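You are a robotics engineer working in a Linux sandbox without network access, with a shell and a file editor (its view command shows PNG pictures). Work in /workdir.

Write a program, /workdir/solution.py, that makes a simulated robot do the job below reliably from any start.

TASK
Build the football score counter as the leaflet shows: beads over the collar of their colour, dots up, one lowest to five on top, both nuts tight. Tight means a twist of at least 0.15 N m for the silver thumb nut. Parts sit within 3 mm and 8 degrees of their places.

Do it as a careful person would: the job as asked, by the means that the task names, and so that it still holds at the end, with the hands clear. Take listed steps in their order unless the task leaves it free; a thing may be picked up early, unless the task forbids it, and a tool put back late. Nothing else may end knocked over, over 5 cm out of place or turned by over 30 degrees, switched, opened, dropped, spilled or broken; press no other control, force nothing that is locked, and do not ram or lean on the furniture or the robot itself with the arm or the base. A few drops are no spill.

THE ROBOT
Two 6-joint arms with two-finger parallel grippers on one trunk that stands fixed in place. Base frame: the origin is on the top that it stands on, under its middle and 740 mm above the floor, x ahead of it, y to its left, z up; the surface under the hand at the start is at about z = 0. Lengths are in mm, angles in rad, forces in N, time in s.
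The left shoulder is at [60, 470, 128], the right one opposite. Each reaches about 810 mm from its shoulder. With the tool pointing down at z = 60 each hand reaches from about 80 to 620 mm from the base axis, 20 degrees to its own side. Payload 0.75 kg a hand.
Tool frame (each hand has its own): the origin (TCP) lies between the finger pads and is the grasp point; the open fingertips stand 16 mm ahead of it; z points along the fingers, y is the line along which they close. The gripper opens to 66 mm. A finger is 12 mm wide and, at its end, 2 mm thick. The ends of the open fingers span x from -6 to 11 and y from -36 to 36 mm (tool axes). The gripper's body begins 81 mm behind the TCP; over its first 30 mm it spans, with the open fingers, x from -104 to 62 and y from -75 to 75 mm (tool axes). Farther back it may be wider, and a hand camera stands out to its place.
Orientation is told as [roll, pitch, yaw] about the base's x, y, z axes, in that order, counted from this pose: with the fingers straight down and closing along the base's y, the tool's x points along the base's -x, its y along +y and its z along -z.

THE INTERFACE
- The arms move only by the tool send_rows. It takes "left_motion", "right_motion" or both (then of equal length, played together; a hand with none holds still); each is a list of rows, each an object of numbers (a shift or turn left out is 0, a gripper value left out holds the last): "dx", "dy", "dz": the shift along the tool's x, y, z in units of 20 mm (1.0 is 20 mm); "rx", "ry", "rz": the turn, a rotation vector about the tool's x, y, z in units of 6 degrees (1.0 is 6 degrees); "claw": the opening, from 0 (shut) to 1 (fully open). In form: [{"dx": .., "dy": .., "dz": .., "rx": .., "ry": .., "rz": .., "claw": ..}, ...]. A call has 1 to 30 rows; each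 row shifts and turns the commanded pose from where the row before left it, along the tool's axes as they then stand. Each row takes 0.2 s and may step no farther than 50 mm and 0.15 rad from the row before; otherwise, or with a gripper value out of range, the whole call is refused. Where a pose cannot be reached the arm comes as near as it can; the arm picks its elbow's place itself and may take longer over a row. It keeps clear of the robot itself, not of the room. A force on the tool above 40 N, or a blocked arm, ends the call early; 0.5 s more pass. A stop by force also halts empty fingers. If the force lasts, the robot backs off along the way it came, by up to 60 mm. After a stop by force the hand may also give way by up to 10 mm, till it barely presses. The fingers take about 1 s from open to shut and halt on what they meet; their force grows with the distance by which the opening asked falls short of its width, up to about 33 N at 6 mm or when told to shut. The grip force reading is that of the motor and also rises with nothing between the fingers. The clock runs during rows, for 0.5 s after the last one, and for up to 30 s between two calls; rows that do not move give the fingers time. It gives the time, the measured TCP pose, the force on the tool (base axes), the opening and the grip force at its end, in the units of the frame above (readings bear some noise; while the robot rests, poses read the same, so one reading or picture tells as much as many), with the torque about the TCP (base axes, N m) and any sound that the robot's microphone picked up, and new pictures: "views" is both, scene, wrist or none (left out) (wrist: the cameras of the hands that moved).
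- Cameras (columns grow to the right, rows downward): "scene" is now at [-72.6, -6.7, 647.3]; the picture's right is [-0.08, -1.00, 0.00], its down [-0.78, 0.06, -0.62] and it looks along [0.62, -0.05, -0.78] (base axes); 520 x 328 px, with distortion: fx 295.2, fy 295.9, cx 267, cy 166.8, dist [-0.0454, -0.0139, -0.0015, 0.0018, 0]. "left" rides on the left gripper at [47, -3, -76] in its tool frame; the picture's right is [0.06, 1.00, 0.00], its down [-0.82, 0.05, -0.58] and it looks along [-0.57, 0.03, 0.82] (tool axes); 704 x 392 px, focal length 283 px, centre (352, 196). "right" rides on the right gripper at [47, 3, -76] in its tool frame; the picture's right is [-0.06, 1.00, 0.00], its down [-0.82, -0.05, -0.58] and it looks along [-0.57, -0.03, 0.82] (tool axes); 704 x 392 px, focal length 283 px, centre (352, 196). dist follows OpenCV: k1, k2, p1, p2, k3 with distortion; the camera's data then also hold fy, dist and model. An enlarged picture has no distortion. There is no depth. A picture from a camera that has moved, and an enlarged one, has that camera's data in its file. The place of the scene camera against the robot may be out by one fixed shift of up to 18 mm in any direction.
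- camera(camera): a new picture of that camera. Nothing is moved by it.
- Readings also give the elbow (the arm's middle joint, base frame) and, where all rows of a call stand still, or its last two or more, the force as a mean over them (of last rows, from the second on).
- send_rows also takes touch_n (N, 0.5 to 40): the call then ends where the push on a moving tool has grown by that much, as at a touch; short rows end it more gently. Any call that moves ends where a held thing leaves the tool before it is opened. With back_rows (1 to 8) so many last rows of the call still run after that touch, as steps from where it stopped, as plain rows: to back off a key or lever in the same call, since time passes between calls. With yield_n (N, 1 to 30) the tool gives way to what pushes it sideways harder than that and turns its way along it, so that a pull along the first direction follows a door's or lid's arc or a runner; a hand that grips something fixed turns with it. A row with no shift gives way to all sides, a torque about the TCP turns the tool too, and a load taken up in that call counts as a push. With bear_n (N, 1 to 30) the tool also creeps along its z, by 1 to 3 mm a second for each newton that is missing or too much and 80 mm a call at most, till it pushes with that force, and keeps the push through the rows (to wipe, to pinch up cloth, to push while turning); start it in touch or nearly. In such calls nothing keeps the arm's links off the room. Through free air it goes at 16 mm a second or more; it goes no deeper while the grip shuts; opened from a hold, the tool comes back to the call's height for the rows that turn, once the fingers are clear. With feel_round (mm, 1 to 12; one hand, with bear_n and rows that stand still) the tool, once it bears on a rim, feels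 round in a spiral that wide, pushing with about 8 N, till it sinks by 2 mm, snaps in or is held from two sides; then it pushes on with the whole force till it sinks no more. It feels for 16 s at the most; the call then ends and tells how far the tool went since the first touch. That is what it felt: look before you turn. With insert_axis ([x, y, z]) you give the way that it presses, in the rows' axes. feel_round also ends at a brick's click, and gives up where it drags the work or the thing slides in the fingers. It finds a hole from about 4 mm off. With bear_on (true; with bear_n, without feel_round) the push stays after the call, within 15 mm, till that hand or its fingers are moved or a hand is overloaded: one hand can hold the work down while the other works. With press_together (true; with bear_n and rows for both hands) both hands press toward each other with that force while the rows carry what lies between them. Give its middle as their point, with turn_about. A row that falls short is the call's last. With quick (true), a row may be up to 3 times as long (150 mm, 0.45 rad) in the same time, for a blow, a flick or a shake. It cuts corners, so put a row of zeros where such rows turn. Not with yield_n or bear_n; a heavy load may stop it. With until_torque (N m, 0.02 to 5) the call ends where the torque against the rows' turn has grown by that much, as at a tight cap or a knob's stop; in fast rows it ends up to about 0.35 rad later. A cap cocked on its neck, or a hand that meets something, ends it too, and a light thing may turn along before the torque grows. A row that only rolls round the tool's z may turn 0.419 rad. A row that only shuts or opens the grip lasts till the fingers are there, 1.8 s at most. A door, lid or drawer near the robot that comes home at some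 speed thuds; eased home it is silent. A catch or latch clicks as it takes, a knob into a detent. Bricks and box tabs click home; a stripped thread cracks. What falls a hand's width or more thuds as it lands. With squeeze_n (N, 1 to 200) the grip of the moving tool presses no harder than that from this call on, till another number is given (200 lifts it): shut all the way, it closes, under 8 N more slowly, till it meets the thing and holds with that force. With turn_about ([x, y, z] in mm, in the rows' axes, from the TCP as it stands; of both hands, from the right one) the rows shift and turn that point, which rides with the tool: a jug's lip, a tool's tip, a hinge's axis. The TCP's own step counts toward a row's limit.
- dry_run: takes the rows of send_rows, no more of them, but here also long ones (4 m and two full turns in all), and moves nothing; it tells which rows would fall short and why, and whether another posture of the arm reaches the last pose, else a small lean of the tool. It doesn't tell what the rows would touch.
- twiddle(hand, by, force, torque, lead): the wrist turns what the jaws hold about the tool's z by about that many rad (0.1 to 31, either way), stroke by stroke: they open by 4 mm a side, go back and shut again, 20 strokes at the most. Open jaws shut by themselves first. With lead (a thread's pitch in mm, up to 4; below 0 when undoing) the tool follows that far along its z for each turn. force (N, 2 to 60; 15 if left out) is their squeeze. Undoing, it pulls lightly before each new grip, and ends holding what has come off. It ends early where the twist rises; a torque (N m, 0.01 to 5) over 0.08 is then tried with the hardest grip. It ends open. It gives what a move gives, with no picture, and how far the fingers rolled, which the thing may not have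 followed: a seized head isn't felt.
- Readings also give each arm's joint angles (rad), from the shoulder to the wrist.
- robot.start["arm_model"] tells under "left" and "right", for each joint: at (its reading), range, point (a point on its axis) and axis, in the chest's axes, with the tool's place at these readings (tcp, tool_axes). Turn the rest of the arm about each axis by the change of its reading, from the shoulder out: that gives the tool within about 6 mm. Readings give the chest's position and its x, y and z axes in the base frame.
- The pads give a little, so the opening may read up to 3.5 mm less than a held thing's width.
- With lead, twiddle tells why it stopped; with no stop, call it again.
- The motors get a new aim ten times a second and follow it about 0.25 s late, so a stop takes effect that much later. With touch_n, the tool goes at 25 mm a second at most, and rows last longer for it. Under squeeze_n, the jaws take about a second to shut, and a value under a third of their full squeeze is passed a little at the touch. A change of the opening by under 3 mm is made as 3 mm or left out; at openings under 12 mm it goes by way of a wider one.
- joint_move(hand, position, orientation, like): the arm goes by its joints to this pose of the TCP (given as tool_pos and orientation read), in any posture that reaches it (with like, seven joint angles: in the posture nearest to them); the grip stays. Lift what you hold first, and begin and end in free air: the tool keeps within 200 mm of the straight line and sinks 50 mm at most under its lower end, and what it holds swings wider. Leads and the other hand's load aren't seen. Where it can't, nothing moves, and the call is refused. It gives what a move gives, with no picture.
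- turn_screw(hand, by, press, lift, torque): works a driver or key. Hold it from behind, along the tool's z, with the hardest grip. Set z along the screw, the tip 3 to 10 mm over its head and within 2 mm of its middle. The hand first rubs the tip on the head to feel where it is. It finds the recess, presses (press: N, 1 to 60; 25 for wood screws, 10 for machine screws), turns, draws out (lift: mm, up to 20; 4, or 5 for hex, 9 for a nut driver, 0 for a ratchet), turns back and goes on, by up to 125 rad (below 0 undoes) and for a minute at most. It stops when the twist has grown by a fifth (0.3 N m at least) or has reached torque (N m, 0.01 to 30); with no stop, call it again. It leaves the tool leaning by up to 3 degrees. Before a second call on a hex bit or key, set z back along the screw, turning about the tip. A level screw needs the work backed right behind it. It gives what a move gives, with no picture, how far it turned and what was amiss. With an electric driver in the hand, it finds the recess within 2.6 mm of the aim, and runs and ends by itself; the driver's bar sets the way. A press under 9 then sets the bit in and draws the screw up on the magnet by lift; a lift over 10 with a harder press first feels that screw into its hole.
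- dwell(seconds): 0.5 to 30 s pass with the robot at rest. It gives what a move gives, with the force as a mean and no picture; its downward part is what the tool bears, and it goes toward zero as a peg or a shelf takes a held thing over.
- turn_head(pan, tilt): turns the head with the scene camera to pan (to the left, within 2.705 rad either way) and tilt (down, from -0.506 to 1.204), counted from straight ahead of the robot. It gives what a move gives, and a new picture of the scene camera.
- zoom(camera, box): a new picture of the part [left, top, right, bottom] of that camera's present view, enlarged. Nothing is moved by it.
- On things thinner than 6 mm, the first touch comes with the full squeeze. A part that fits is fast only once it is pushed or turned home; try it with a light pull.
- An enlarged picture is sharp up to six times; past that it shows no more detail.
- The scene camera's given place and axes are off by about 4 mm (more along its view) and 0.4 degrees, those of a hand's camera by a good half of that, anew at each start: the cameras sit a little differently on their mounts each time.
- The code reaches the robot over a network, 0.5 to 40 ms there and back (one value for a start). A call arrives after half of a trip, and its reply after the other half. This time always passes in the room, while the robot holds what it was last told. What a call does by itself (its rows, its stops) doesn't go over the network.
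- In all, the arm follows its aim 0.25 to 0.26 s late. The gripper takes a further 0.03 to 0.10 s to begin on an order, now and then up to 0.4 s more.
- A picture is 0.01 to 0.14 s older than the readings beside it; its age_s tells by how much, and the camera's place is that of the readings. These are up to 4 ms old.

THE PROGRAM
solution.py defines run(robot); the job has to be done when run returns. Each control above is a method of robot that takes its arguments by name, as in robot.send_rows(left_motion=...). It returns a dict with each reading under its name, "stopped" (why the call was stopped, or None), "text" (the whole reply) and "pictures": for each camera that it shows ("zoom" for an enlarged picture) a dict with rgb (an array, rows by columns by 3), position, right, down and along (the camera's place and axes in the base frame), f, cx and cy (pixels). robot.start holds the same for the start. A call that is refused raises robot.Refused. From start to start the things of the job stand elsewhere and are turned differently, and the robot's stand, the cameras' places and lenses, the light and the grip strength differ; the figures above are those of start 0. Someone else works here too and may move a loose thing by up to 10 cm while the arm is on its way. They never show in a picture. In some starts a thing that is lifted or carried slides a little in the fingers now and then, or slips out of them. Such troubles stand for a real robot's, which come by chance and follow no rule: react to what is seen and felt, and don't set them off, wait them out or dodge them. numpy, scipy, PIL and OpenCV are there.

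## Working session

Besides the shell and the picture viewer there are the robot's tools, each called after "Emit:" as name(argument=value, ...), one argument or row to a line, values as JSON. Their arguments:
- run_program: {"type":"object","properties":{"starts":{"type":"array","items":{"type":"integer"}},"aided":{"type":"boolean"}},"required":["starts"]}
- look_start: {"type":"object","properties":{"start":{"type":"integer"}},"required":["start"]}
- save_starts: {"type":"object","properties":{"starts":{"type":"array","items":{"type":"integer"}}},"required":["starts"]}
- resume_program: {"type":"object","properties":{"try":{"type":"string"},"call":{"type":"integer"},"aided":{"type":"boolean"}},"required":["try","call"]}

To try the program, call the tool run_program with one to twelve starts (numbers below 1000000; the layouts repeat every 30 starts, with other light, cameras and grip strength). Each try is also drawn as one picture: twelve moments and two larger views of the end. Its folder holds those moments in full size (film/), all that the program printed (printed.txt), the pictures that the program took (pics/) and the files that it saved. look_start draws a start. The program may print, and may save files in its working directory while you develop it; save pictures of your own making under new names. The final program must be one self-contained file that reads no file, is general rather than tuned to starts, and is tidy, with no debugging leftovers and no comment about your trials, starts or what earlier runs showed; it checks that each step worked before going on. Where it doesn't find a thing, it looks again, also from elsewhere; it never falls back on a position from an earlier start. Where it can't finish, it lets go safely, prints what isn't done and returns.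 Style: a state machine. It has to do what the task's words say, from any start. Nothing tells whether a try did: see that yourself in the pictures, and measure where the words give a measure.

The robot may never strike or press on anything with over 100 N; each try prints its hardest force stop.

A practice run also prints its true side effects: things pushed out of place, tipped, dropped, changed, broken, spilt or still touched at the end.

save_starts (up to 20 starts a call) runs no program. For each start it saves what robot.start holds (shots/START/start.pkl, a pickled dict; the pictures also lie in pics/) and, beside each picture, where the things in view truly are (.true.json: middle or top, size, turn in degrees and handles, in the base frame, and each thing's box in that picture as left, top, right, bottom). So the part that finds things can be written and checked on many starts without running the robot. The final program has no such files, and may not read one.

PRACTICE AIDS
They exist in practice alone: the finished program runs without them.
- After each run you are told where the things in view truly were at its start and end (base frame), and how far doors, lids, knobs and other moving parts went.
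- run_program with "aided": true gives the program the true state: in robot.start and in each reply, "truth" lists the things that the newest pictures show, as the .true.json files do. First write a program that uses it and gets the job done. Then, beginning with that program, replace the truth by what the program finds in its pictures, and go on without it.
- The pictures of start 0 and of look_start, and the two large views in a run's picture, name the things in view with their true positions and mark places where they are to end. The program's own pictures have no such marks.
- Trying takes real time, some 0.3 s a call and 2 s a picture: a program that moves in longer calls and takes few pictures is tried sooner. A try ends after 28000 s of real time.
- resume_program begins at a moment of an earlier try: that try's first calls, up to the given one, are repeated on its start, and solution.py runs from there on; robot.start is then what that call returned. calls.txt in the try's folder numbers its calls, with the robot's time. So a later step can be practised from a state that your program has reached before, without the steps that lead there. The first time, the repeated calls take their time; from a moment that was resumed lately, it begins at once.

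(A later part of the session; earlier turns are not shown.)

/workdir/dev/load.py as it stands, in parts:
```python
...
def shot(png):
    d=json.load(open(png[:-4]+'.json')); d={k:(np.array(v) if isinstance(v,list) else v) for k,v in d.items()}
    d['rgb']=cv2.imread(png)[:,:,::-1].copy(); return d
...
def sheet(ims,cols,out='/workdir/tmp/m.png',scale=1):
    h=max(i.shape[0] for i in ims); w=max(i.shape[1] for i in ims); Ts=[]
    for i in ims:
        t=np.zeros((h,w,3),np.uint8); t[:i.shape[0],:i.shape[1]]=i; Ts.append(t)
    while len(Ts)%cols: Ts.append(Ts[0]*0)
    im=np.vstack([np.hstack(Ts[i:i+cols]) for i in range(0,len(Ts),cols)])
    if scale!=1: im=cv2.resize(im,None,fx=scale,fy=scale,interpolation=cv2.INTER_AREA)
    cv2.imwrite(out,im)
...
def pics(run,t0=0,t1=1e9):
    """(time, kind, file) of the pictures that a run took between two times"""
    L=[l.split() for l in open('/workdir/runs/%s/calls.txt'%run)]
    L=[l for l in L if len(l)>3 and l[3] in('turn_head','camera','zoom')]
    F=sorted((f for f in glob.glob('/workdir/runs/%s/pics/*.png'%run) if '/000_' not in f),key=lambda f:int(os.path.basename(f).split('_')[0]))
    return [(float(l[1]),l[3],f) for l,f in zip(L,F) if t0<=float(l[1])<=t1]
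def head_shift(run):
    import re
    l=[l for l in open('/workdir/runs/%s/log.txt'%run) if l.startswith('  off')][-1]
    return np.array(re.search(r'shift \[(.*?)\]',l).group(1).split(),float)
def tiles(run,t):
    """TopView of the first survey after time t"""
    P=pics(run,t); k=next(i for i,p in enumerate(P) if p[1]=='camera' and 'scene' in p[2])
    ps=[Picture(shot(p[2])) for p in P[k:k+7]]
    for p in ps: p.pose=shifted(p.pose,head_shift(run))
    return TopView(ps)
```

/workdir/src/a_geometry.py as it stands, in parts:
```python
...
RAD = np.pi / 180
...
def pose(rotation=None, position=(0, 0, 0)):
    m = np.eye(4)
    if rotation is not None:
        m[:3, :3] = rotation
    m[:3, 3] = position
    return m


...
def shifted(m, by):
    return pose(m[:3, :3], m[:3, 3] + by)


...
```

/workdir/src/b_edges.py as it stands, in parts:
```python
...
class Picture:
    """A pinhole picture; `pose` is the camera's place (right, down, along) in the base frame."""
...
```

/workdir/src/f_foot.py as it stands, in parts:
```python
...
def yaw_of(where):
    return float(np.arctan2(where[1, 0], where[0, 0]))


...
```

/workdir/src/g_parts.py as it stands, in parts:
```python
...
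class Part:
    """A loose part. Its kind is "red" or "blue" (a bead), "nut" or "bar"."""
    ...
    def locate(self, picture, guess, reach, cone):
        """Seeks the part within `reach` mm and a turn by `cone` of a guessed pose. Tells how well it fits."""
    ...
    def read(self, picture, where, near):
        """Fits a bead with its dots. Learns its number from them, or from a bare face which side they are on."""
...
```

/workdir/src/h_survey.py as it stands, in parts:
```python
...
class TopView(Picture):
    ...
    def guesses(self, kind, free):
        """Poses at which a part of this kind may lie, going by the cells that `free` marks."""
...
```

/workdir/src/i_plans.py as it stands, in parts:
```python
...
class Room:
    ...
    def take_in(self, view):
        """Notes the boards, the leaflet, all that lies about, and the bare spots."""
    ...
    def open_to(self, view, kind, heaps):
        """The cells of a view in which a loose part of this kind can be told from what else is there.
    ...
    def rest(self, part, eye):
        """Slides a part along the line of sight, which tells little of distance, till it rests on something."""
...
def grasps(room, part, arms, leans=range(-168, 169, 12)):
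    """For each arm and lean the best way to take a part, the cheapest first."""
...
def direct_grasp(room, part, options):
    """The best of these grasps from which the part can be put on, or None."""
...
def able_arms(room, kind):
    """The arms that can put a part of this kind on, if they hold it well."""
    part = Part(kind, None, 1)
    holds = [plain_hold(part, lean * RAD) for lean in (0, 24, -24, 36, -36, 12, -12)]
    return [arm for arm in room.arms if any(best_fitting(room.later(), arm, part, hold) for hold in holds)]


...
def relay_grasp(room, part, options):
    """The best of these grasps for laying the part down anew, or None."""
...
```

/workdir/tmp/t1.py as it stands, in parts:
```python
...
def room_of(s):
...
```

```bash
cd /workdir && cat src/d_arm.py src/e_room.py
```

```text
# ---------------------------------------------------------------- the arms

JOINTS = [0, 1, 3, 4, 5, 6]
FULL_OPENING = 66.0
# A joint hangs off its aim by SAG for each N m of load, and friction holds it back by TRAIL (rad).
SAG = np.array([0, 4.3, 1.5, 0, 0, 0]) / 1000
TRAIL, TRAIL_GROWTH = np.array([[2.5, 10, 7.5, 2.5, 3.5, 3.3], [0, 1.8, 0, 0, 0, 0]]) / 1000
RUN_UP = np.array([13, 52, 30, 18, 22, 18]) / 1000
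# What the readings do not tell: joint offsets, give under load (rad per N m), the camera's mount.
OFFSETS, GIVE, MOUNT = slice(0, 6), slice(6, 12), slice(12, 18)
FAULTS_MEAN = np.r_[np.zeros(6), np.array([0, 0.15, 0.2, 0.5, 0.5, 0]) * RAD, np.zeros(6)]
FAULTS_SPREAD = np.r_[np.array([1, 1, 1, 2, 2, 2, 1e-3, 0.08, 0.1, 0.25, 0.25, 1e-3]) * RAD,
                      np.full(3, 2.5), np.full(3, 0.25 * RAD)]


class Trouble(Exception):
    """A step did not work out."""


class Blocked(Trouble):
    """A move was not begun, since there is no way for it."""


def spin(axis, angles):
    """Rotations about the x, y or z axis (0, 1 or 2) for an array of angles."""
    i, j = (axis + 1) % 3, (axis + 2) % 3
    m = np.zeros(np.shape(angles) + (3, 3))
    m[..., axis, axis] = 1
    m[..., i, i] = m[..., j, j] = np.cos(angles)
    m[..., j, i] = np.sin(angles)
    m[..., i, j] = -m[..., j, i]
    return m


class Linkage:
    """The kinematics of one arm; all methods take arrays of postures or poses."""

    def __init__(self, model, chest):
        point = np.array(model["point"]) + chest
        side = np.sign(model["axis"][0][2])
        self.signs = np.array([side, 1, 1, side, 1, side])
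        self.shoulder, upper = point[1], point[3] - point[1]
        self.upper, self.fore = norm(upper), norm(point[5] - point[3])
        self.hand = norm(np.array(model["tcp"]) + chest - point[5])
        self.bend = np.arctan2(upper @ heading(side * model["at"][0]), upper[2]) - model["at"][1]
        self.limits = np.array(model["range"])[JOINTS].T + [[0.12], [-0.12]]
        self.limits[0, 2], self.limits[0, 4] = self.bend + 0.3, 0.25    # clear of the singular postures
        self.limits[:, 0] = -1.28, 1.28    # clear of the trunk

    def links(self, q):
        """Poses of the upper arm (at the shoulder), the forearm (at the elbow) and the tool."""
        q = np.moveaxis(np.asarray(q, float), -1, 0)
        frames = np.zeros((3,) + q.shape[1:] + (4, 4))
        frames[..., 3, 3] = 1
        upper, fore, tool = frames
        swivel = spin(2, q[0])
        upper[..., :3, :3] = swivel @ spin(1, q[1] + self.bend)
        fore[..., :3, :3] = swivel @ spin(1, q[1] + q[2]) @ spin(2, q[3])
        tool[..., :3, :3] = fore[..., :3, :3] @ spin(1, q[4]) @ spin(2, q[5])
        upper[..., :3, 3] = self.shoulder
        fore[..., :3, 3] = self.shoulder + self.upper * upper[..., :3, 2]
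        tool[..., :3, 3] = fore[..., :3, 3] + self.fore * fore[..., :3, 2] + self.hand * tool[..., :3, 2]
        return upper, fore, tool

    def tool(self, q):
        return self.links(q)[2]

    def posture(self, tools):
        """Joint angles with the elbow up; a pose out of reach comes out with the arm straight."""
        tools = np.asarray(tools, float)
        x, y, z = np.moveaxis(tools[..., :3, 3] - self.hand * tools[..., :3, 2] - self.shoulder, -1, 0)
        cos = (x * x + y * y + z * z - self.upper ** 2 - self.fore ** 2) / (2 * self.upper * self.fore)
        elbow = np.arccos(np.clip(cos, -1, 1))
        lean = np.arctan2(np.hypot(x, y), z) - np.arctan2(self.fore * np.sin(elbow),
                                                          self.upper + self.fore * np.cos(elbow))
        swivel = np.arctan2(y, x)
        m = np.swapaxes(spin(2, swivel) @ spin(1, lean + elbow), -1, -2) @ tools[..., :3, :3]
        return np.stack([swivel, lean - self.bend, elbow + self.bend, np.arctan2(m[..., 1, 2], m[..., 0, 2]),
                         np.arccos(np.clip(m[..., 2, 2], -1, 1)), np.arctan2(m[..., 2, 1], -m[..., 2, 0])], -1)

    def allows(self, q, spare=0.0):
        return np.all((q >= self.limits[0] + spare) & (q <= self.limits[1] - spare), -1) & (np.abs(q[..., 3]) < 1.7)

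    def loads(self, q):
        """Rough torques (N m) of the arm's weight about its joints."""
        upper, fore, tool = self.links(q)
        elbow = fore[..., :3, 3]
        wrist = elbow + self.fore * fore[..., :3, 2]
        hand = tool[..., :3, 3] - 10 * tool[..., :3, 0] - 120 * tool[..., :3, 2]

        def torque(axis, pivot, *masses):
            return sum((axis * np.cross(at - pivot, -0.00981 * kg * UP)).sum(-1) for kg, at in masses)

        outer = [(0.7, (elbow + wrist) / 2), (0.8, hand)]
        shoulder = torque(upper[..., :3, 1], self.shoulder, (0.8, (self.shoulder + elbow) / 2), *outer)
        return np.stack([0 * shoulder, shoulder, torque(upper[..., :3, 1], elbow, *outer),
                         torque(fore[..., :3, 2], wrist, outer[1]), torque(fore[..., :3, 1], wrist, outer[1]),
                         0 * shoulder], -1)

    def jacobian(self, q, point):
        """Shift of a point of the tool, and turn of the tool, for a change of each joint."""
        here = self.tool(q) @ pose(None, point)
        return np.stack([gap(here, m @ pose(None, point)) for m in self.tool(q + 1e-5 * np.eye(6))], 1) / 1e-5


class Arm:
    """One arm. Postures and poses are true ones, that is, corrected by the faults found so far."""

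    def __init__(self, robot, name, readings):
        self.robot, self.name, self.readings = robot, name, readings
        self.linkage = Linkage(robot.start["arm_model"][name], np.round(robot.start["chest position"]))
        self.faults = FAULTS_MEAN.copy()
        self.aim = self.read_tool()
        self.lens = inv(self.aim) @ shot_pose(robot.start["pictures"][name])
        self.synced = False
        self.pulling = np.zeros(6)    # the way each joint was last drawn
        self.part, self.hold = None, None    # what it holds, and that part's pose in the tool's frame
        self.way_out = None    # the pose to draw back to while the hand is among things
        self.failed = []    # postures at which the present step went wrong

    def read(self, what):
        return self.readings[f"{self.name}_{what}"]

    def read_tool(self):
        return pose(Rotation.from_euler("xyz", self.read("orientation")).as_matrix() @ TOOL_DOWN,
                    self.read("tool_pos"))

    def bending(self, q, faults=None):
        faults = self.faults if faults is None else faults
        return faults[OFFSETS] + faults[GIVE] * self.linkage.loads(q)

    def true_posture(self, read_tool, faults=None):
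        q = self.linkage.posture(read_tool)
        return q + self.bending(q, faults)

    def as_read(self, q):
        return q - self.bending(q - self.bending(q))

    def mount(self, faults=None):
        """The camera's pose in the tool's frame."""
        return nudged(self.lens, (self.faults if faults is None else faults)[MOUNT])

    @property
    def posture(self):
        return self.true_posture(self.read_tool())

    @property
    def tool(self):
        return self.linkage.tool(self.posture)

    @property
    def opening(self):
        return float(self.read("opening"))

    def note(self, reply):
        if reply.get("heard") or (reply["stopped"] and "torque" not in reply["stopped"]): log("REPLY", reply["time_s"], self.name, reply["stopped"], reply.get("heard"))  # DEV
        self.readings.update({key: value for key, value in reply.items() if key != "pictures"})
        return reply

    def step_to(self, aim):
        """A short move by the joints. It is more exact than rows, and leaves the aim known."""
        self.aim = self.linkage.tool(aim)
        turn = Rotation.from_matrix(self.aim[:3, :3] @ TOOL_DOWN).as_euler("xyz")
        reply = self.robot.joint_move(hand=self.name, position=self.aim[:3, 3].tolist(), orientation=turn.tolist())
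        self.synced = not self.note(reply)["stopped"]

    def sync(self):
        """Makes the aim known again after a stop, without moving the arm."""
        if not self.synced:
            self.pulling = np.zeros(6)
            self.step_to(self.lead(self.linkage.posture(self.read_tool()), 0))

    def lead(self, q, way):
        """The aim that draws each joint to q (as read) in the given way; a way of 0 just holds it."""
        loads = self.linkage.loads(q)
        return q - SAG * loads + way * (TRAIL + TRAIL_GROWTH * np.abs(loads))

    def rows_for(self, aims):
        tools = np.concatenate([[self.aim], self.linkage.tool(aims)])
        steps = [inv(a) @ b for a, b in zip(tools, tools[1:])]
        return [dict(zip(("dx", "dy", "dz", "rx", "ry", "rz"),
                         np.r_[step[:3, 3] / 20, rotvec(step[:3, :3]) / (6 * RAD)].tolist())) for step in steps]

    def accepts(self, path):
        """Whether the robot would follow these postures; only a much folded arm needs asking."""
        path = np.asarray(path)
        if path[:, 2].max() < 2.3:
            return True
        picks = np.linspace(0, len(path) - 1, min(len(path), 30)).round().astype(int)
        rows = self.rows_for(self.lead(self.as_read(path[picks]), 0))
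        return "short" not in self.robot.dry_run(**{f"{self.name}_motion": rows})["text"]

    def send(self, aims, claw=None, **options):
        """Sends the motors through these aims. Tells why it stopped early, if it did."""
        for first in range(0, len(aims), 30):
            part = aims[first:first + 30]
            rows = self.rows_for(part)
            if claw is not None:
                rows[0]["claw"] = float(np.clip(claw / FULL_OPENING, 0, 1))
            reply = self.note(self.robot.send_rows(**{f"{self.name}_motion": rows}, **options))
            self.aim = self.linkage.tool(part[-1])
            if reply["stopped"] or "short by" in reply["text"]:
                self.synced = False
                return reply["stopped"] or "it fell short"
        return None

    def follow(self, path, **options):
        """Goes through these postures, one a row, leading each joint by as much as it trails."""
        self.sync()
        path = self.as_read(np.asarray(path))
        at, ways = self.linkage.posture(self.read_tool()), []
        for q in path:
            moving = np.abs(q - at) > 0.001
            self.pulling = np.where(moving, np.sign(q - at), self.pulling)
            at = np.where(moving, q, at)
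            ways.append(0.8 * self.pulling)
        return self.send(self.lead(path, np.array(ways)), **options)

    def glide(self, goal, speed=60.0):
        """Moves the tool straight to a pose (mm/s)."""
        path = self.linkage.posture(straight(self.tool, goal, speed))
        stopped = self.follow(path)
        if stopped:
            raise Trouble(f"the {self.name} hand was stopped: {stopped}")

    def trim(self, goal):
        """Makes up for what a glide has fallen short of its goal by."""
        if norm(gap(self.tool, goal)[:3]) > 1.2:
            wanted, aim = self.as_read(self.linkage.posture(goal)), self.linkage.posture(self.aim)
            short = wanted - self.linkage.posture(self.read_tool())
            turning = (np.sign(short) != self.pulling) & (np.abs(short) > 0.003)
            aim = np.where(turning, self.lead(wanted, 0.8 * np.sign(short)), aim + short * (np.sign(short) == self.pulling))
            self.pulling = np.where(turning, np.sign(short), self.pulling)
            self.send(np.array([aim, aim]))

    def roll(self, by, step, **options):
        """Turns the hand about its own axis, `step` rad a row. Tells why it stopped early, if it did."""
        self.sync()
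        count = int(np.clip(np.ceil(abs(by) / step), 1, 30))
        reply = self.note(self.robot.send_rows(**{f"{self.name}_motion": [{"rz": by / count / (6 * RAD)}] * count}, **options))
        self.aim = self.aim @ pose(spin(2, by))
        self.synced = not reply["stopped"] and "short by" not in reply["text"]
        return reply["stopped"]

    def settle(self, goal, point=(0, 0, 0), aside=0.5, height=1.0, tries=5):
        """Brings a point of the tool to where the pose `goal` has it. Each try comes from above with
        a run-up of all joints, so that friction acts alike and the last miss can be made up for."""
        tip, wanted = pose(None, point), self.linkage.posture(goal)
        way = np.array([1, 1, 1, -1, -1, 1])
        aim = self.lead(self.as_read(wanted), way)
        for attempt in range(tries + 1):
            miss = gap(self.tool @ tip, goal @ tip)
            done = norm(miss[:2]) < aside and abs(miss[2]) < height and norm(miss[3:]) < 0.9 * RAD
            if done or attempt == tries:
                log('  settle', attempt, done, miss[:3])  # DEV
                return done
            if attempt:
                gain = np.repeat([1.0 if attempt == 1 else 0.7, 0.3], 3)
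                aim = aim + np.linalg.solve(self.linkage.jacobian(wanted, point), gain * miss)
            self.step_to(aim - way * RUN_UP)
            self.step_to(aim)
            self.pulling = way

    def grip(self, opening, squeeze=200):
        """Sets the fingers (mm, N), and waits for them."""
        self.sync()
        rows = [{"claw": float(np.clip(opening / FULL_OPENING, 0, 1))}, {}]
        self.synced = not self.note(self.robot.send_rows(**{f"{self.name}_motion": rows}, squeeze_n=squeeze))["stopped"]

    def let_go(self, opening):
        for _ in range(3):
            self.grip(opening)
            if self.opening > opening - 4:
                self.part = None
                return
        raise Trouble(f"the {self.name} fingers do not open")

    def holds(self, part):
        return abs(self.opening - part.width + 1) < 5

    def look(self, at=None, span=None):
        """A picture of the hand's camera; with `at` and `span`, enlarged round these mm of the room."""
        if at is None:
            shot = self.robot.camera(camera=self.name)["pictures"][self.name]
        else:
            seen = apply(inv(self.tool @ self.mount()), at)
            box = zoom_box(self.robot.start["pictures"][self.name], seen, span)
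            shot = self.robot.zoom(camera=self.name, box=box)["pictures"]["zoom"]
        picture = Picture(shot)
        picture.read_tool = picture.pose @ inv(self.lens)
        picture.tool = self.linkage.tool(self.true_posture(picture.read_tool))
        picture.pose = picture.tool @ self.mount()
        self.cover(picture)
        return picture

    def cover(self, picture, part=False):
        """Marks what the fingers, or else the part between them, hide in a picture of the hand's camera."""
        fingers = [finger_points(self.opening, 80, 2.0) * [1, side, 1] for side in (-1, 1)]
        for body in [apply(self.hold, 1.1 * self.part.points())] if part else fingers:
            picture.hidden |= picture.hull(apply(picture.pose @ inv(self.mount()), body), 0.7)


def zoom_box(shot, seen, span):
    """The part of a camera's view that shows `span` mm from top to bottom round a point of its frame."""
    size = np.array(shot["rgb"].shape[1::-1], float)
    depth = max(seen[2], 1.0)
    box = size * np.clip(shot["f"] * span / depth / size[1], 1 / 6, 1)
    corner = np.clip(shot["f"] * seen[:2] / depth + [shot["cx"], shot["cy"]] - box / 2, 0, size - box)
    return [float(value) for value in np.r_[corner, corner + box]]


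def finger_points(opening, pitch, grow=0.0):
    """Points on the finger at the tool's +y side, a wedge that grows toward its root."""
    points = []
    for share in np.linspace(0, 1, int(78 / pitch) + 2):
        wide, thick = 6 + 22 * share + grow, 2.5 + 20 * share + grow
        points += [(x, opening / 2 + y, 16 + grow - 78 * share)
                   for x in np.linspace(-wide, wide, int(2 * wide / pitch) + 2) for y in (-grow, thick)]
    return np.array(points)


def straight(start, goal, speed):
    """Poses for the rows of a straight move that slows down toward its end."""
    step = gap(start, goal)
    rows = int(np.ceil(max(norm(step[:3]) / speed, norm(step[3:]) / 0.4) * 5 * 1.3)) + 1
    return np.array([nudged(start, share * step) for share in eased(rows)])


def eased(rows):
    """Shares of the way for so many rows, with short steps at both ends."""
    middle = np.arange(rows) + 0.5
    steps = np.minimum(np.minimum(middle / 1.5, (rows - middle) / 2.5), 1)
    return np.cumsum(steps) / steps.sum()


# ---------------------------------------------------------------- obstacles and routes

# The hand behind its fingers, as boxes in the tool's frame: rail, its two ends, camera, motor, wrist.
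HAND_BOXES = np.array([[(-30, -76, -110), (28, 76, -81)], [(-30, -76, -81), (28, -16, -64)],
                       [(-30, 16, -81), (28, 76, -64)], [(25, -15, -100), (64, 15, -68)],
                       [(-128, -26, -155), (-25, 26, -98)], [(-35, -40, -230), (35, 40, -110)]], float)
LINK_RADIUS = 45.0
FAR = 30.0    # clearances are not told beyond this


class Block:
    """A box, or a cylinder along its own z, that the hands keep clear of."""

    def __init__(self, where, half, barrel=False):
        self.pose, self.half, self.barrel = where, np.asarray(half, float), barrel
        self.extent = np.abs(where[:3, :3]) @ self.half

    def distance(self, points):
        local = np.abs((points - self.pose[:3, 3]) @ self.pose[:3, :3])
        if self.barrel:
            beyond = np.stack([np.hypot(local[:, 0], local[:, 1]), local[:, 2]], 1) - self.half[1:]
        else:
            beyond = local - self.half
        return outside(beyond)

    def corners(self):
        level = around(24) if self.barrel else np.array([(1, 1, 0), (1, -1, 0), (-1, -1, 0), (-1, 1, 0)])
        return apply(self.pose, np.concatenate([level + UP, level - UP]) * self.half)


def outside(beyond):
    """Signed distances from a solid, given how far the points lie beyond each of its bounds."""
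    return np.linalg.norm(beyond.clip(0), axis=1) + beyond.max(1).clip(max=0)


def box_between(frame, low, high):
    return Block(frame @ pose(None, np.add(low, high) / 2), np.subtract(high, low) / 2)


def post(place, radius, low, high):
    return Block(pose(None, [place[0], place[1], (low + high) / 2]), [radius, radius, (high - low) / 2], True)


def box_points(low, high, pitch):
    """Points on the faces of a box."""
    grid = np.array(list(itertools.product(*[np.linspace(a, b, int((b - a) / pitch) + 2) for a, b in zip(low, high)])))
    return grid[np.any(np.isclose(grid, low) | np.isclose(grid, high), 1)]


@functools.lru_cache(64)
def hand_points(opening, pitch):
    finger = finger_points(opening, pitch * 0.7)
    return np.concatenate([finger, finger * [1, -1, 1]] + [box_points(*box, pitch) for box in HAND_BOXES])


def arm_blocks(arm):
    upper, fore, tool = arm.linkage.links(arm.posture)
    links = [Block(frame @ pose(None, [0, 0, length / 2]), [LINK_RADIUS, LINK_RADIUS, length / 2 + 30], True)
             for frame, length in ((upper, arm.linkage.upper), (fore, arm.linkage.fore))]
    fingers = [box_between(tool, (-w, -arm.opening / 2 - t, z - 26), (w, arm.opening / 2 + t, z))
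               for w, t, z in ((13, 9, 16), (21, 16, -10), (28, 23, -36))]
    return links + fingers + [box_between(tool, *box) for box in HAND_BOXES]


def clearance(arm, postures, blocks, opening=None, pitch=9, floor=0.0, laden=True):
    """For each posture, how near the hand, what it holds and the forearm come to the blocks or the table."""
    _, fore, tool = arm.linkage.links(np.reshape(postures, (-1, 6)))
    local = hand_points(round(arm.opening if opening is None else opening), pitch)
    if arm.part and laden:
        local = np.concatenate([local, apply(arm.hold, arm.part.points())])
    hand = (local @ np.swapaxes(tool[:, :3, :3], 1, 2) + tool[:, None, :3, 3]).astype(np.float32)
    along = np.linspace(0, arm.linkage.fore, 11)[:, None] * fore[:, None, :3, 2] + fore[:, None, :3, 3]
    nearest = np.minimum(hand[..., 2].min(1) - floor, FAR)
    for points, radius in ((hand, 0.0), (along, LINK_RADIUS)):
        low, high = points.min(1) - FAR - radius, points.max(1) + FAR + radius
        for block in blocks:
            middle = block.pose[:3, 3]
            rows = np.flatnonzero(np.all((middle + block.extent > low) & (middle - block.extent < high), 1))
            some = points[rows]
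            near = np.all(np.abs(some - middle) < block.extent + FAR + radius, -1)
            if near.any():
                np.minimum.at(nearest, rows[np.nonzero(near)[0]], block.distance(some[near]) - radius)
    return nearest


def stride(arm, a, b):
    """Roughly the way (mm) that the tool goes between two postures, and the angle that it turns by."""
    tools = arm.linkage.tool(np.linspace(a, b, 7))
    turns = Rotation.from_matrix(np.swapaxes(tools[:-1, :3, :3], 1, 2) @ tools[1:, :3, :3]).magnitude()
    return 6 * np.linalg.norm(np.diff(tools[:, :3, 3], axis=0), axis=1).max(), 6 * turns.max()


def find_route(arm, goal, blocks, margin, opening=None):
    """Postures between which the arm can go straight by its joints, from its own to `goal`."""
    ends = np.array([arm.posture, goal])
    end_tools = arm.linkage.tool(ends)
    end_room = clearance(arm, ends, blocks, opening, 16)

    def free(a, b):
        way, turn = stride(arm, a, b)
        postures = np.linspace(a, b, int((way + 130 * turn) / 14) + 2)
        off = np.linalg.norm(arm.linkage.tool(postures)[:, None, :3, 3] - end_tools[:, :3, 3], axis=2)
        needed = np.minimum(margin, (end_room - 2 - 0.15 * np.abs(end_room) + 0.15 * off).min(1))
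        return all(np.all(clearance(arm, postures[k::4], blocks, opening, 16) >= needed[k::4])
                   for k in (2, 0, 1, 3) if k < len(postures))

    def length(a, b):
        return np.linalg.norm((a - b) * [450, 400, 300, 200, 200, 120], axis=-1)

    if free(*ends):
        return [goal]
    dice = np.random.default_rng(0)
    for scatter in (15, 50, 110):
        stops = []
        for end, other, tool in zip(ends, ends[::-1], end_tools):
            inward = unit((arm.linkage.shoulder - tool[:3, 3]) * [1, 1, 0])
            shifts = [UP * rise + inward * back + dice.normal(0, scatter, 3) * [1, 1, 0.3]
                      for rise in (30, 70, 120, 170, 220) for back in (0, 0, 40, 90, 160)]
            tried = arm.linkage.posture([shifted(tool, shift) for shift in shifts])
            tried[:, 2] = tried[:, 2].clip(arm.linkage.limits[0, 2] + 0.05)
            tried[:, 3:] += dice.uniform(0, scatter / 110, (len(tried), 1)) * (other - tried)[:, 3:]
            tried = tried[arm.linkage.allows(tried) & (clearance(arm, tried, blocks, opening, 16) >= margin)]
            stops.append([end] + [q for q in tried if free(end, q)])
        pairs = sorted(itertools.product(*stops), key=lambda p: length(ends[0], p[0]) + length(*p) + length(p[1], goal))
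        for a, b in pairs[1:120]:
            if free(a, b):
                return [q for q in (a, b) if min(length(q, ends)) > 0] + [goal]
    raise Blocked(f"the {arm.name} arm finds no free way")


def plan_path(arm, goal, blocks, margin=20.0, opening=None):
    """The postures, one a row, that take the arm to `goal` along a free route."""
    path = [arm.posture]
    for stop in find_route(arm, goal, blocks, margin, opening):
        way, turn = stride(arm, path[-1], stop)
        rows = int(max(way / 36, turn / 0.115, np.abs(stop - path[-1]).max() / 0.16) + 3)
        path += list(path[-1] + eased(rows)[:, None] * (stop - path[-1]))
    return path[1:]


def travel(arm, goal, blocks, margin=20.0, opening=None, then=()):
    """Takes the arm to a posture, if the robot accepts the way there and on to the postures `then`."""
    arm.sync()
    path = plan_path(arm, goal, blocks, margin, opening)
    if not arm.accepts(path + list(then)):
        raise Blocked(f"the {arm.name} arm would meet the robot's body")
    stopped = arm.follow(path, claw=opening)
    if stopped:
        raise Trouble(f"the {arm.name} arm was stopped on its way: {stopped}")
```

```bash
cd /workdir && cat tmp/views.py | head -40; cat src/g_parts.py; cat > tmp/t5.py <<'EOF'
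exec(open('/workdir/tmp/t1.py').read().split("\nif __name__=='__main__':\n  for s")[0])
P=pics('029_start100',470,478)
print([(p[0],p[1],os.path.basename(p[2])) for p in P])
v=tiles('029_start100',468)
im=v.rgb[:,:,::-1].copy()
ims=[im[100:460,150:650], cv2.imread(P[-1][2])]
sheet(ims,2)
EOF
python tmp/t5.py
```

```text
exec(open('/workdir/dev/load.py').read())
class R: pass
def truth(s):
    T={}
    for c in ('scene','left','right'):
        for t in json.load(open(f'/workdir/shots/{s}/pics/000_{c}.true.json'))['things']: T[(t['name'],tuple(t['centre']))]=t
    return list(T.values())
def fake(s):
    r=R(); r.start=pickle.load(open(f'/workdir/shots/{s}/start.pkl','rb')); rd=dict(r.start); return [Arm(r,h,rd) for h in('left','right')]
if __name__=='__main__':
  for s in range(30):
    for t in truth(s):
        if 'leaflet' in t['name']: print(s,t['centre'],t['size'],t['yaw'],t['tilt'],t['foot_top_z'])
  print({t['name'] for s in range(30) for t in truth(s)})

# ---------------------------------------------------------------- finding the loose parts

LEEWAY = [8, 8, 8, 0.3, 0.3, 0.3]
FLIP = pose(spin(0, np.pi))
GOOD_FIT = 0.38


def directions(count):
    """Unit vectors spread evenly over the sphere, the first one straight up."""
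    z = np.linspace(1, -1, count)
    a = np.arange(count) * np.pi * (3 - 5 ** 0.5)
    return np.stack([np.sqrt(1 - z * z) * np.cos(a), np.sqrt(1 - z * z) * np.sin(a), z], 1)


def turns_near(turn, cone, count=160):
    """The orientation `turn`, leant every way by up to `cone`."""
    return [turn @ swing(UP, axis) for axis in directions(count) if axis[2] >= np.cos(cone) - 1e-9]


def seek(picture, shape, centre, turns, reach, pitch, keep):
    """The few poses whose edges match the picture best, among these orientations and shifts across the view."""
    sight = centre - picture.eye
    steps = np.arange(-(reach // pitch), reach // pitch + 1) * pitch
    shifts = np.array([(u, v, 0) for u in steps for v in steps if np.hypot(u, v) <= reach]) @ swing(UP, sight).T
    blur = max(1, round(0.6 * pitch * picture.f / norm(sight)))
    poses, found = np.tile(np.eye(4), (len(shifts), 1, 1)), []
    poses[:, :3, 3] = centre + shifts
    for turn in turns:
        poses[:, :3, :3] = turn
        scores = score_poses(picture, shape(-sight @ turn), poses, blur)
        found.append((scores.max(), poses[scores.argmax()].copy()))
    return [where for _, where in sorted(found, key=lambda f: -f[0])[:keep]]


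def read_dots(picture, where):
    """For one to five dots: how well the bead's face agrees, and the turn at which the first dot lies.
    Also tells whether the whole face is in sight."""
    out = around(120)
    ring = np.array([radius * out + BEAD_HEIGHT / 2 * UP for radius in DOT_RING + np.array([-1.2, 0, 1.2])])
    pixels = picture.project(apply(where, ring))
    light, a, b = np.moveaxis(picture.sample(pixels), -1, 0)
    shown = picture.shows(pixels).all(0)
    white = ndimage.white_tophat((light - np.hypot(a, b)).mean(0), 17, mode="wrap")
    white = np.clip(white / max(0.8 * white.max(), 20), 0, 1)
    angles = np.arctan2(out[:, 1], out[:, 0])
    agreement, turns = [], []
    for dots in range(1, 6):
        apart = np.abs((angles - angles[:, None] + np.pi / dots) % (2 * np.pi / dots) - np.pi / dots)
        pattern = np.clip((0.25 - apart) / 0.15 + 0.5, 0, 1) * shown
        match = 2 * pattern @ white / ((pattern ** 2).sum(1) + (white ** 2) @ shown + 1e-6)
        agreement.append(match.max())
        turns.append(angles[match.argmax()])
    return np.array(agreement), np.array(turns), shown.all()


class Part:
    """A loose part. Its kind is "red" or "blue" (a bead), "nut" or "bar"."""

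    def __init__(self, kind, where, dots=0):
        self.kind, self.pose, self.dots = kind, where, dots
        self.round = kind != "bar"
        self.half = {"bar": BAR_HALF, "nut": np.array([NUT_RADIUS, NUT_RADIUS, NUT_HEIGHT / 2])}.get(
            kind, np.array([BEAD_RADIUS, BEAD_RADIUS, BEAD_HEIGHT / 2]))
        self.width = 2 * self.half[1]

    def __str__(self):
        return {"bar": "the end bar", "nut": "a thumb nut"}.get(self.kind, f"the {self.kind} bead {self.dots}")

    @property
    def centre(self):
        return self.pose[:3, 3]

    @property
    def tilt(self):
        return angle(self.pose[:3, 2], UP)

    def block(self):
        return Block(self.pose, self.half, self.round)

    def points(self):
        """Points on its surface, in its own frame."""
        if not self.round:
            return box_points(-self.half, self.half, 8)
        rings = [(NUT_RADIUS, self.half[2]), (NUT_RADIUS, NUT_NECK), (BOSS_RADIUS, -self.half[2])]
        rings = rings if self.kind == "nut" else [(BEAD_RADIUS - 0.5, z * self.half[2]) for z in (-1, 1)]
        return np.concatenate([radius * around(16) + level * UP for radius, level in rings])

    def shape(self, eye):
        if self.kind in RODS:
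            return bead_shape(eye, self.kind)
        return nut_shape(eye) if self.round else bar_shape(eye)

    def locate(self, picture, guess, reach, cone):
        """Seeks the part within `reach` mm and a turn by `cone` of a guessed pose. Tells how well it fits."""
        scale = picture.f / norm(guess[:3, 3] - picture.eye)
        turns = turns_near(guess[:3, :3], cone)
        if not self.round:
            yaws = np.arange(-min(cone, 0.35), min(cone, 0.35) + 1e-6, 5 * RAD)
            turns = [turn @ spin(2, yaw) for yaw in yaws for turn in turns_near(guess[:3, :3], cone, 60)]
        near, pitch = max(3.0, 0.5 * scale), max(1.0 if self.round else 2.0, reach / 16)
        fit = max((fit_shape(picture, self.shape, start, LEEWAY, [max(2 * pitch * scale, 4), max(scale, 3), near])
                   for start in seek(picture, self.shape, guess[:3, 3], turns, reach, pitch, 6)), key=Fit.quality)
        if self.kind in RODS:
            fit = self.read(picture, fit.pose, near)
        elif self.round and scale > 4:
            fit = max((fit_shape(picture, functools.partial(nut_shape, ribs=True), fit.pose @ pose(spin(2, a * RAD)),
                                 LEEWAY, [1.5 * near, 3, 3]) for a in np.arange(0, 15, 3.75)), key=Fit.quality)
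        elif not self.round:
            fit = fit_shape(picture, self.shape, fit.pose, LEEWAY, [3])
        self.pose = fit.pose
        return fit.quality()

    def read(self, picture, where, near):
        """Fits a bead with its dots. Learns its number from them, or from a bare face which side they are on."""
        side = unit(picture.eye - where[:3, 3]) @ where[:3, 2]
        facing = where if side > 0 else where @ FLIP
        agreement, angles, whole = read_dots(picture, facing)
        best = int(agreement.argmax())
        if self.dots and agreement[self.dots - 1] > agreement[best] - 0.1:
            best = self.dots - 1
        if agreement[best] < 0.7 or abs(side) < 0.25:
            if whole and abs(side) > 0.6 and agreement.max() < 0.4:
                where, self.dots = facing @ FLIP, self.dots * (side < 0)
            return fit_shape(picture, self.shape, where, LEEWAY, [near, 3])
        fit = fit_shape(picture, functools.partial(bead_shape, colour=self.kind, dots=best + 1),
                        facing @ pose(spin(2, angles[best])), LEEWAY, [2 * near, near, 3])
        agreement = read_dots(picture, fit.pose)[0]
        if agreement[best] > max(0.85, np.delete(agreement, best).max() + 0.1):
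            self.dots = best + 1
        return fit
[(477.4, 'camera', '416_scene.png'), (477.4, 'zoom', '417_zoom.png'), (477.4, 'zoom', '418_zoom.png'), (477.5, 'zoom', '419_zoom.png'), (477.5, 'zoom', '420_zoom.png'), (477.5, 'zoom', '421_zoom.png'), (477.6, 'zoom', '422_zoom.png'), (477.8, 'zoom', '423_zoom.png')]
```

View /workdir/tmp/m.png

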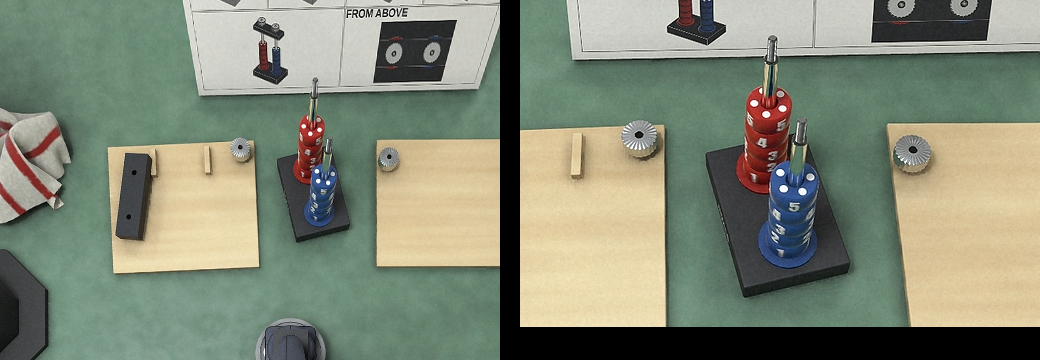

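```bash
cd /workdir && cat > tmp/t5.py <<'EOF'
exec(open('/workdir/tmp/t1.py').read().split("\nif __name__=='__main__':\n  for s")[0])
run='029_start100'
room=room_of(10); room.stacks=dict(red=5,blue=5)
print(room.foot[:2,3],yaw_of(room.foot)/RAD)
v=tiles(run,468); room.take_in(v)
P=pics(run,470,479); print([(p[0],p[1],os.path.basename(p[2])) for p in P])
P=pics(run,468,476); print([(p[0],p[1],os.path.basename(p[2])) for p in P])
pic=Picture(shot(P[-1][2])); pic.pose=shifted(pic.pose,head_shift(run))
g=v.guesses('bar',room.open_to(v,'bar',0)); print([x[:3,3] for x in g])
part=Part('bar',g[0]); print(part.locate(pic,g[0],16,0.6)); room.rest(part,pic.eye); print(part.pose)
room.part=part; room.take_in(v)
for b in room.boards: print(b.pose[:3,3],b.half)
op=grasps(room,part,room.arms); print([(o.arm.name,round(o.cost),o.hold[:3,2]) for o in op])
print(direct_grasp(room,part,op)); print(room.spots); print(relay_grasp(room,part,op))
print([a.name for a in able_arms(room,'bar')])
EOF
python tmp/t5.py
```

```text
[240. -34.] -166.0
[(477.4, 'camera', '416_scene.png'), (477.4, 'zoom', '417_zoom.png'), (477.4, 'zoom', '418_zoom.png'), (477.5, 'zoom', '419_zoom.png'), (477.5, 'zoom', '420_zoom.png'), (477.5, 'zoom', '421_zoom.png'), (477.6, 'zoom', '422_zoom.png'), (477.8, 'zoom', '423_zoom.png'), (478.1, 'zoom', '424_zoom.png')]
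[]Traceback (most recent call last):
  File "/workdir/tmp/t5.py", line 8, in <module>
    pic=Picture(shot(P[-1][2])); pic.pose=shifted(pic.pose,head_shift(run))
                     ~^^^^
IndexError: list index out of range
```

```bash
cd /workdir && grep -n "" runs/029_start102/log.txt | sed -n '/bar/,$p' | head -50 | cut -c1-180; grep -n "" runs/029_start113/log.txt | sed -n '/ 829 /,$p' | grep -v "scene foot\|seat" | head -70 | cut -c1-180
```

```text
255:  seen bar 0 [291.65 180.93  23.1 ] tilt 0.30 q 0.76
256:470 CHOOSE_GRASP
257:  plan the end bar [296.48 183.2   15.24] tilt 0.30 left cost 12.80 hold [ 0.83  0.   12.91] [-11.91   0.   -56.04]
258:470 PICK
259:  close the end bar by [-3.08 -3.22  8.51] tilt 0.80 turned 0.75 q 0.82
260:  close the end bar by [ 0.2   0.14 -0.28] tilt 0.63 turned 0.26 q 0.79
261:  miss [ 1.79 -0.39 -2.24] [2.69 1.1  2.47]
262:  close the end bar by [-2.99 -0.37 -0.21] tilt 0.65 turned 0.27 q 0.62
263:  hold [ 1.5  -0.28 10.88] axis [-11.78  -0.68 -56.07] open 35.10 force 30.10
264:482 AIM
265:  close the end bar by [0.3  0.3  0.03] tilt 20.15 turned 1.61 q 0.65
266:  hold [ 1.76 -0.02 10.67] axis [-11.65   0.93 -56.09] open 35.10 force 30.00
267:  foot by [-1.08 -2.5  -0.67] -0.17 [ 0.82  0.67  0.    0.   50.   34.    0.    0.  ]
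268:  fit red cost 4.12 lowest 164.40 [-1.22  0.52  0.92 -0.07  1.52  0.45]
269:  over [0.1  1.97]
270:  settle 2 True [ 0.11  0.37 -0.98]
271:494 THREAD
272:  down 176.00 [ 0.08  0.76 -1.12] [6.2, -19.6, 4.0]
273:  down 163.40 [0.83 0.43 1.79] [6.8, -17.8, 5.8]
274:499 SURVEY
275:  scene foot [ 2.19  2.59 -1.62] [-0.04 -0.86  0.25] [0.47 0.36 0.84 0.95]
276:  seat the end bar height 5.17 aside 0.88 tilt 0.20 q 0.71
277:504 FIND_PART
278:  seen bar 0 [333.71 -33.77  10.06] tilt 13.86 q 0.35
279:  seen bar 0 [331.92 -59.47   8.46] tilt 13.81 q 0.34
280:  seen bar 0 [293.27 338.69  12.39] tilt 7.57 q 0.20
281:  seen bar 0 [231.18 -36.7  171.65] tilt 0.12 q 0.72
282:504 CHOOSE_GRASP
283:  plan the end bar [231.18 -36.7  171.65] tilt 0.12 right cost 6.64 hold [0. 0. 9.] [  0.   -0.  -57.3]
284:504 PICK
285:  close the end bar by [-1.25  0.22  0.49] tilt 1.18 turned 1.28 q 0.65
286:  close the end bar by [ 0.3  -0.34 -0.3 ] tilt 1.06 turned 0.15 q 0.63
287:  miss [-0.01 -0.08 -3.39] [-1.3   0.31 -2.39]
288:  close the end bar by [ 1.25  1.09 -0.4 ] tilt 0.92 turned 0.26 q 0.64
289:  hold [-2.24 -0.13 10.29] axis [  0.28   0.06 -57.3 ] open 35.10 force 30.50
290:517 AIM
291:  close the end bar by [ 0.21 -0.11  0.01] tilt 0.13 turned 0.07 q 0.64
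292:  hold [-2.15 -0.35 10.28] axis [  0.24   0.01 -57.3 ] open 35.10 force 30.70
293:  foot by [-0.88  0.64 -0.63] -0.12 [ 0.82  0.88  0.94  0.76 50.   47.   16.    3.  ]
294:  fit red cost 3.42 lowest 164.40 [ 1.2   0.38  1.13 -0.    1.64 -0.27]
295:  over [-0.74  0.49]
296:  settle 3 True [ 0.11  0.03 -0.1 ]
297:526 THREAD
298:  down 176.00 [-0.18 -0.71  2.72] [-2.8, -5.9, -4.1]
299:  down 163.40 [ 1.25 -1.03  1.29] [2.9, 6.9, 13.2]
300:534 SURVEY
301:  scene foot [ 0.89 -0.62 -1.32] [ 0.02 -0.53  0.24] [0.45 0.39 0.86 0.95]
302:  seat the end bar height 4.56 aside 0.60 tilt 0.21 q 0.70
303:538 FIND_PART
304:  seen bar 0 [327.63 -59.94  37.59] tilt 10.36 q 0.38
387:TROUBLE 829 CHOOSE_GRASP a thumb nut a thumb nut cannot be taken where it lies
388:829 RECOVER
389:831 SURVEY
391:831 FIND_PART
392:  seen nut 0 [113.68  35.17  11.29] tilt 93.11 q 0.40
393:  seen nut 0 [108.42  33.58   8.13] tilt 111.37 q 0.27
394:  seen nut 0 [218.86 178.07  13.81] tilt 91.29 q 0.00
395:  seen nut 0 [153.79 141.91  21.77] tilt 68.22 q 0.24
396:  seen nut 0 [389.93 145.47  -9.55] tilt 117.49 q 0.23
397:  seen nut 0 [204.38 132.74  13.09] tilt 69.03 q 0.20
398:  seen nut 0 [ 155.78 -323.79    4.58] tilt 152.00 q 0.25
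399:  seen nut 0 [191.65 166.86  11.2 ] tilt 102.71 q 0.00
400:  seen nut 0 [226.   -79.11   5.1 ] tilt 137.82 q 0.31
401:  seen nut 0 [ 411.5  -162.15   10.19] tilt 61.69 q 0.44
402:  seen nut 0 [254.7  286.5   23.06] tilt 26.67 q 0.40
403:  seen nut 0 [238.91 245.86   3.49] tilt 89.93 q 0.13
404:  seen nut 0 [ 464.44 -174.71    4.91] tilt 96.42 q 0.25
405:  seen nut 0 [ 427.1  -185.09   16.32] tilt 83.55 q 0.33
406:  seen nut 0 [ 290.15 -369.26   10.75] tilt 119.64 q 0.27
407:TROUBLE 876 FIND_PART a thumb nut a thumb nut is not to be seen
408:876 RECOVER
409:878 SURVEY
411:878 FIND_PART
412:  seen nut 0 [113.88  38.51  18.85] tilt 89.45 q 0.57
413:  seen nut 0 [236.87 547.41  12.57] tilt 46.71 q 0.49
414:  seen nut 0 [350.95 541.2    5.22] tilt 44.47 q 0.40
415:  seen nut 0 [237.53 409.48  20.42] tilt 90.78 q 0.38
416:  seen nut 0 [342.64 422.8   11.59] tilt 132.12 q 0.38
417:  seen nut 0 [228.32 466.12  12.22] tilt 96.53 q 0.40
418:  seen nut 0 [323.8  394.77  20.02] tilt 107.40 q 0.43
419:  seen nut 0 [334.04 539.84  12.52] tilt 48.85 q 0.47
420:  seen nut 0 [248.85 421.59  16.64] tilt 91.75 q 0.52
421:878 CHOOSE_GRASP
422:  plan a thumb nut [115.4   38.58  14.08] tilt 89.45 right cost 141.59 hold [1.98 0.   6.27] [-33.68  -0.    46.35]
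423:878 PICK
424:  close a thumb nut by [-0.45 -0.39  0.39] tilt 89.33 turned 0.36 q 0.57
425:  close a thumb nut by [-0.23 -0.25  0.47] tilt 89.45 turned 0.19 q 0.60
426:  miss [-0.89  0.8  -2.67] [-0.24 -0.48  0.03]
427:  close a thumb nut by [0.02 1.68 0.18] tilt 90.17 turned 0.55 q 0.53
428:  hold [1.32 0.09 6.86] axis [-33.7   -0.02  46.34] open 26.30 force 32.10
429:910 AIM
430:910 LAY_DOWN
431:  lay a thumb nut [ 276.85 -136.61   28.76] tilt 87.97 tool 56.00 152.64
432:923 SURVEY
434:928 FIND_PART
435:  seen nut 0 [ 274.38 -135.09   19.25] tilt 91.73 q 0.63
436:928 CHOOSE_GRASP
437:  plan a thumb nut [ 272.67 -134.31   22.2 ] tilt 91.73 right cost 73.87 hold [ 3.21  0.   10.04] [-54.49  -0.   -17.71]
438:928 PICK
439:  close a thumb nut by [ 0.55  0.87 -0.4 ] tilt 89.18 turned 2.62 q 0.46
440:  close a thumb nut by [ 0.55 -0.18  0.45] tilt 90.36 turned 1.18 q 0.37
441:TROUBLE 948 PICK a thumb nut a thumb nut is not where it was seen
442:948 RECOVER
443:954 SURVEY
445:959 FIND_PART
446:  seen nut 0 [ 273.4  -134.65   20.95] tilt 91.78 q 0.62
447:959 CHOOSE_GRASP
448:  plan a thumb nut [ 272.66 -134.32   22.22] tilt 91.78 right cost 98.73 hold [ 3.21  0.   10.04] [-54.49   0.   -17.71]
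449:959 PICK
450:  close a thumb nut by [2.53 2.83 1.53] tilt 89.95 turned 2.01 q 0.37
451:TROUBLE 976 PICK a thumb nut a thumb nut is not where it was seen
452:976 RECOVER
453:980 SURVEY
455:985 FIND_PART
456:  seen nut 0 [360.87 536.19   7.94] tilt 35.89 q 0.44
457:  seen nut 0 [236.18 546.5   13.72] tilt 46.73 q 0.50
458:  seen nut 0 [239.28 411.49  21.12] tilt 91.73 q 0.40
459:  seen nut 0 [343.65 421.61  11.83] tilt 132.17 q 0.38
460:  seen nut 0 [226.81 463.6   15.66] tilt 98.11 q 0.49
461:  seen nut 0 [318.31 402.87  19.24] tilt 47.89 q 0.40
```

```bash
cd /workdir && sed -i 's/P=pics(run,468,476);.*/P=pics(run,470,479)/; /^P=pics(run,470,479); print/d' tmp/t5.py && python tmp/t5.py; grep -h "seat the end bar" runs/02[89]*/log.txt | awk '{print $6,$8,$10,$12}' | tr '\n' ';'; grep -n "" runs/029_start113/log.txt | sed -n '/ 7[0-9][0-9] /,/ 829 /p' | grep -v "scene foot\|stroke\|nut z\|close\|settle" | tail -30 | cut -c1-180
```

```text
[240. -34.] -166.0
[array([244.38, 235.02,  14.  ]), array([245.18, 235.55,  14.  ]), array([288.12, 348.81,  14.  ])]
0.7627303139147472
[[ -0.99  -0.14  -0.   239.33]
 [  0.13  -0.98   0.15 230.86]
 [ -0.03   0.15   0.99  18.93]
 [  0.     0.     0.     1.  ]]
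[ 235.5  -239.25    4.  ] [110.25  96.     4.  ]
[229.39 160.02   4.  ] [110.41  96.31   4.  ]
[297.13 123.06   8.  ] [22.  6.  8.]
[293.5  202.97   8.  ] [22.  6.  8.]
[('left', 8, array([-0., -0., -1.])), ('left', 10, array([ 0.21, -0.  , -0.98])), ('left', 12, array([-0.21, -0.  , -0.98])), ('left', 13, array([ 0.41, -0.  , -0.91])), ('left', 14, array([ 0.59, -0.  , -0.81])), ('left', 17, array([-0.41,  0.  , -0.91])), ('left', 18, array([ 0.74, -0.  , -0.67])), ('left', 19, array([-0.59,  0.  , -0.81])), ('left', 21, array([-0.74,  0.  , -0.67]))]
None
[(array([118.5, -39. ,   0. ]), np.float32(55.134888)), (array([379.5, 190.5,   0. ]), np.float32(55.5)), (array([81. , 85.5,  0. ]), np.float32(55.5)), (array([  88.5, -108. ,    0. ]), np.float32(55.725586)), (array([  84., -183.,    0.]), np.float32(55.5)), (array([454.5, 204. ,   0. ]), np.float32(56.386047)), (array([358.5,  28.5,   0. ]), np.float32(40.190693)), (array([217.5, 103.5,   8. ]), np.float32(55.5)), (array([ 243., -183.,    8.]), np.float32(55.5)), (array([186. , 172.5,   8. ]), np.float32(53.681396)), (array([ 277.5, -250.5,    8. ]), np.float32(55.5)), (array([ 193.5, -240. ,    8. ]), np.float32(55.5)), (array([ 228. , -307.5,    8. ]), np.float32(43.5))]
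None
['right']
-0.02 0.00 0.65 0.67;0.85 0.82 0.62 0.62;-0.47 0.99 0.94 0.72;0.54 0.55 0.70 0.61;1.16 0.32 0.71 0.67;4.28 0.67 0.44 0.71;1.63 0.49 0.27 0.68;-15.05 0.29 0.38 0.27;-1.00 0.52 2.26 0.63;-1.07 0.02 1.07 0.63;1.81 0.32 0.36 0.64;5.17 0.88 0.20 0.71;4.56 0.60 0.21 0.70;5.20 0.23 0.29 0.69;5.24 0.51 0.27 0.70;4.94 0.05 0.10 0.68;0.42 0.63 0.51 0.68;0.17 0.62 1.06 0.60;3.08 0.02 0.55 0.66;0.75 0.91 0.28 0.56;1.56 0.05 0.17 0.60;-0.58 0.25 1.78 0.59;0.35 0.32 0.37 0.65;-0.33 0.60 0.66 0.65;0.11 1.01 0.73 0.68;
```

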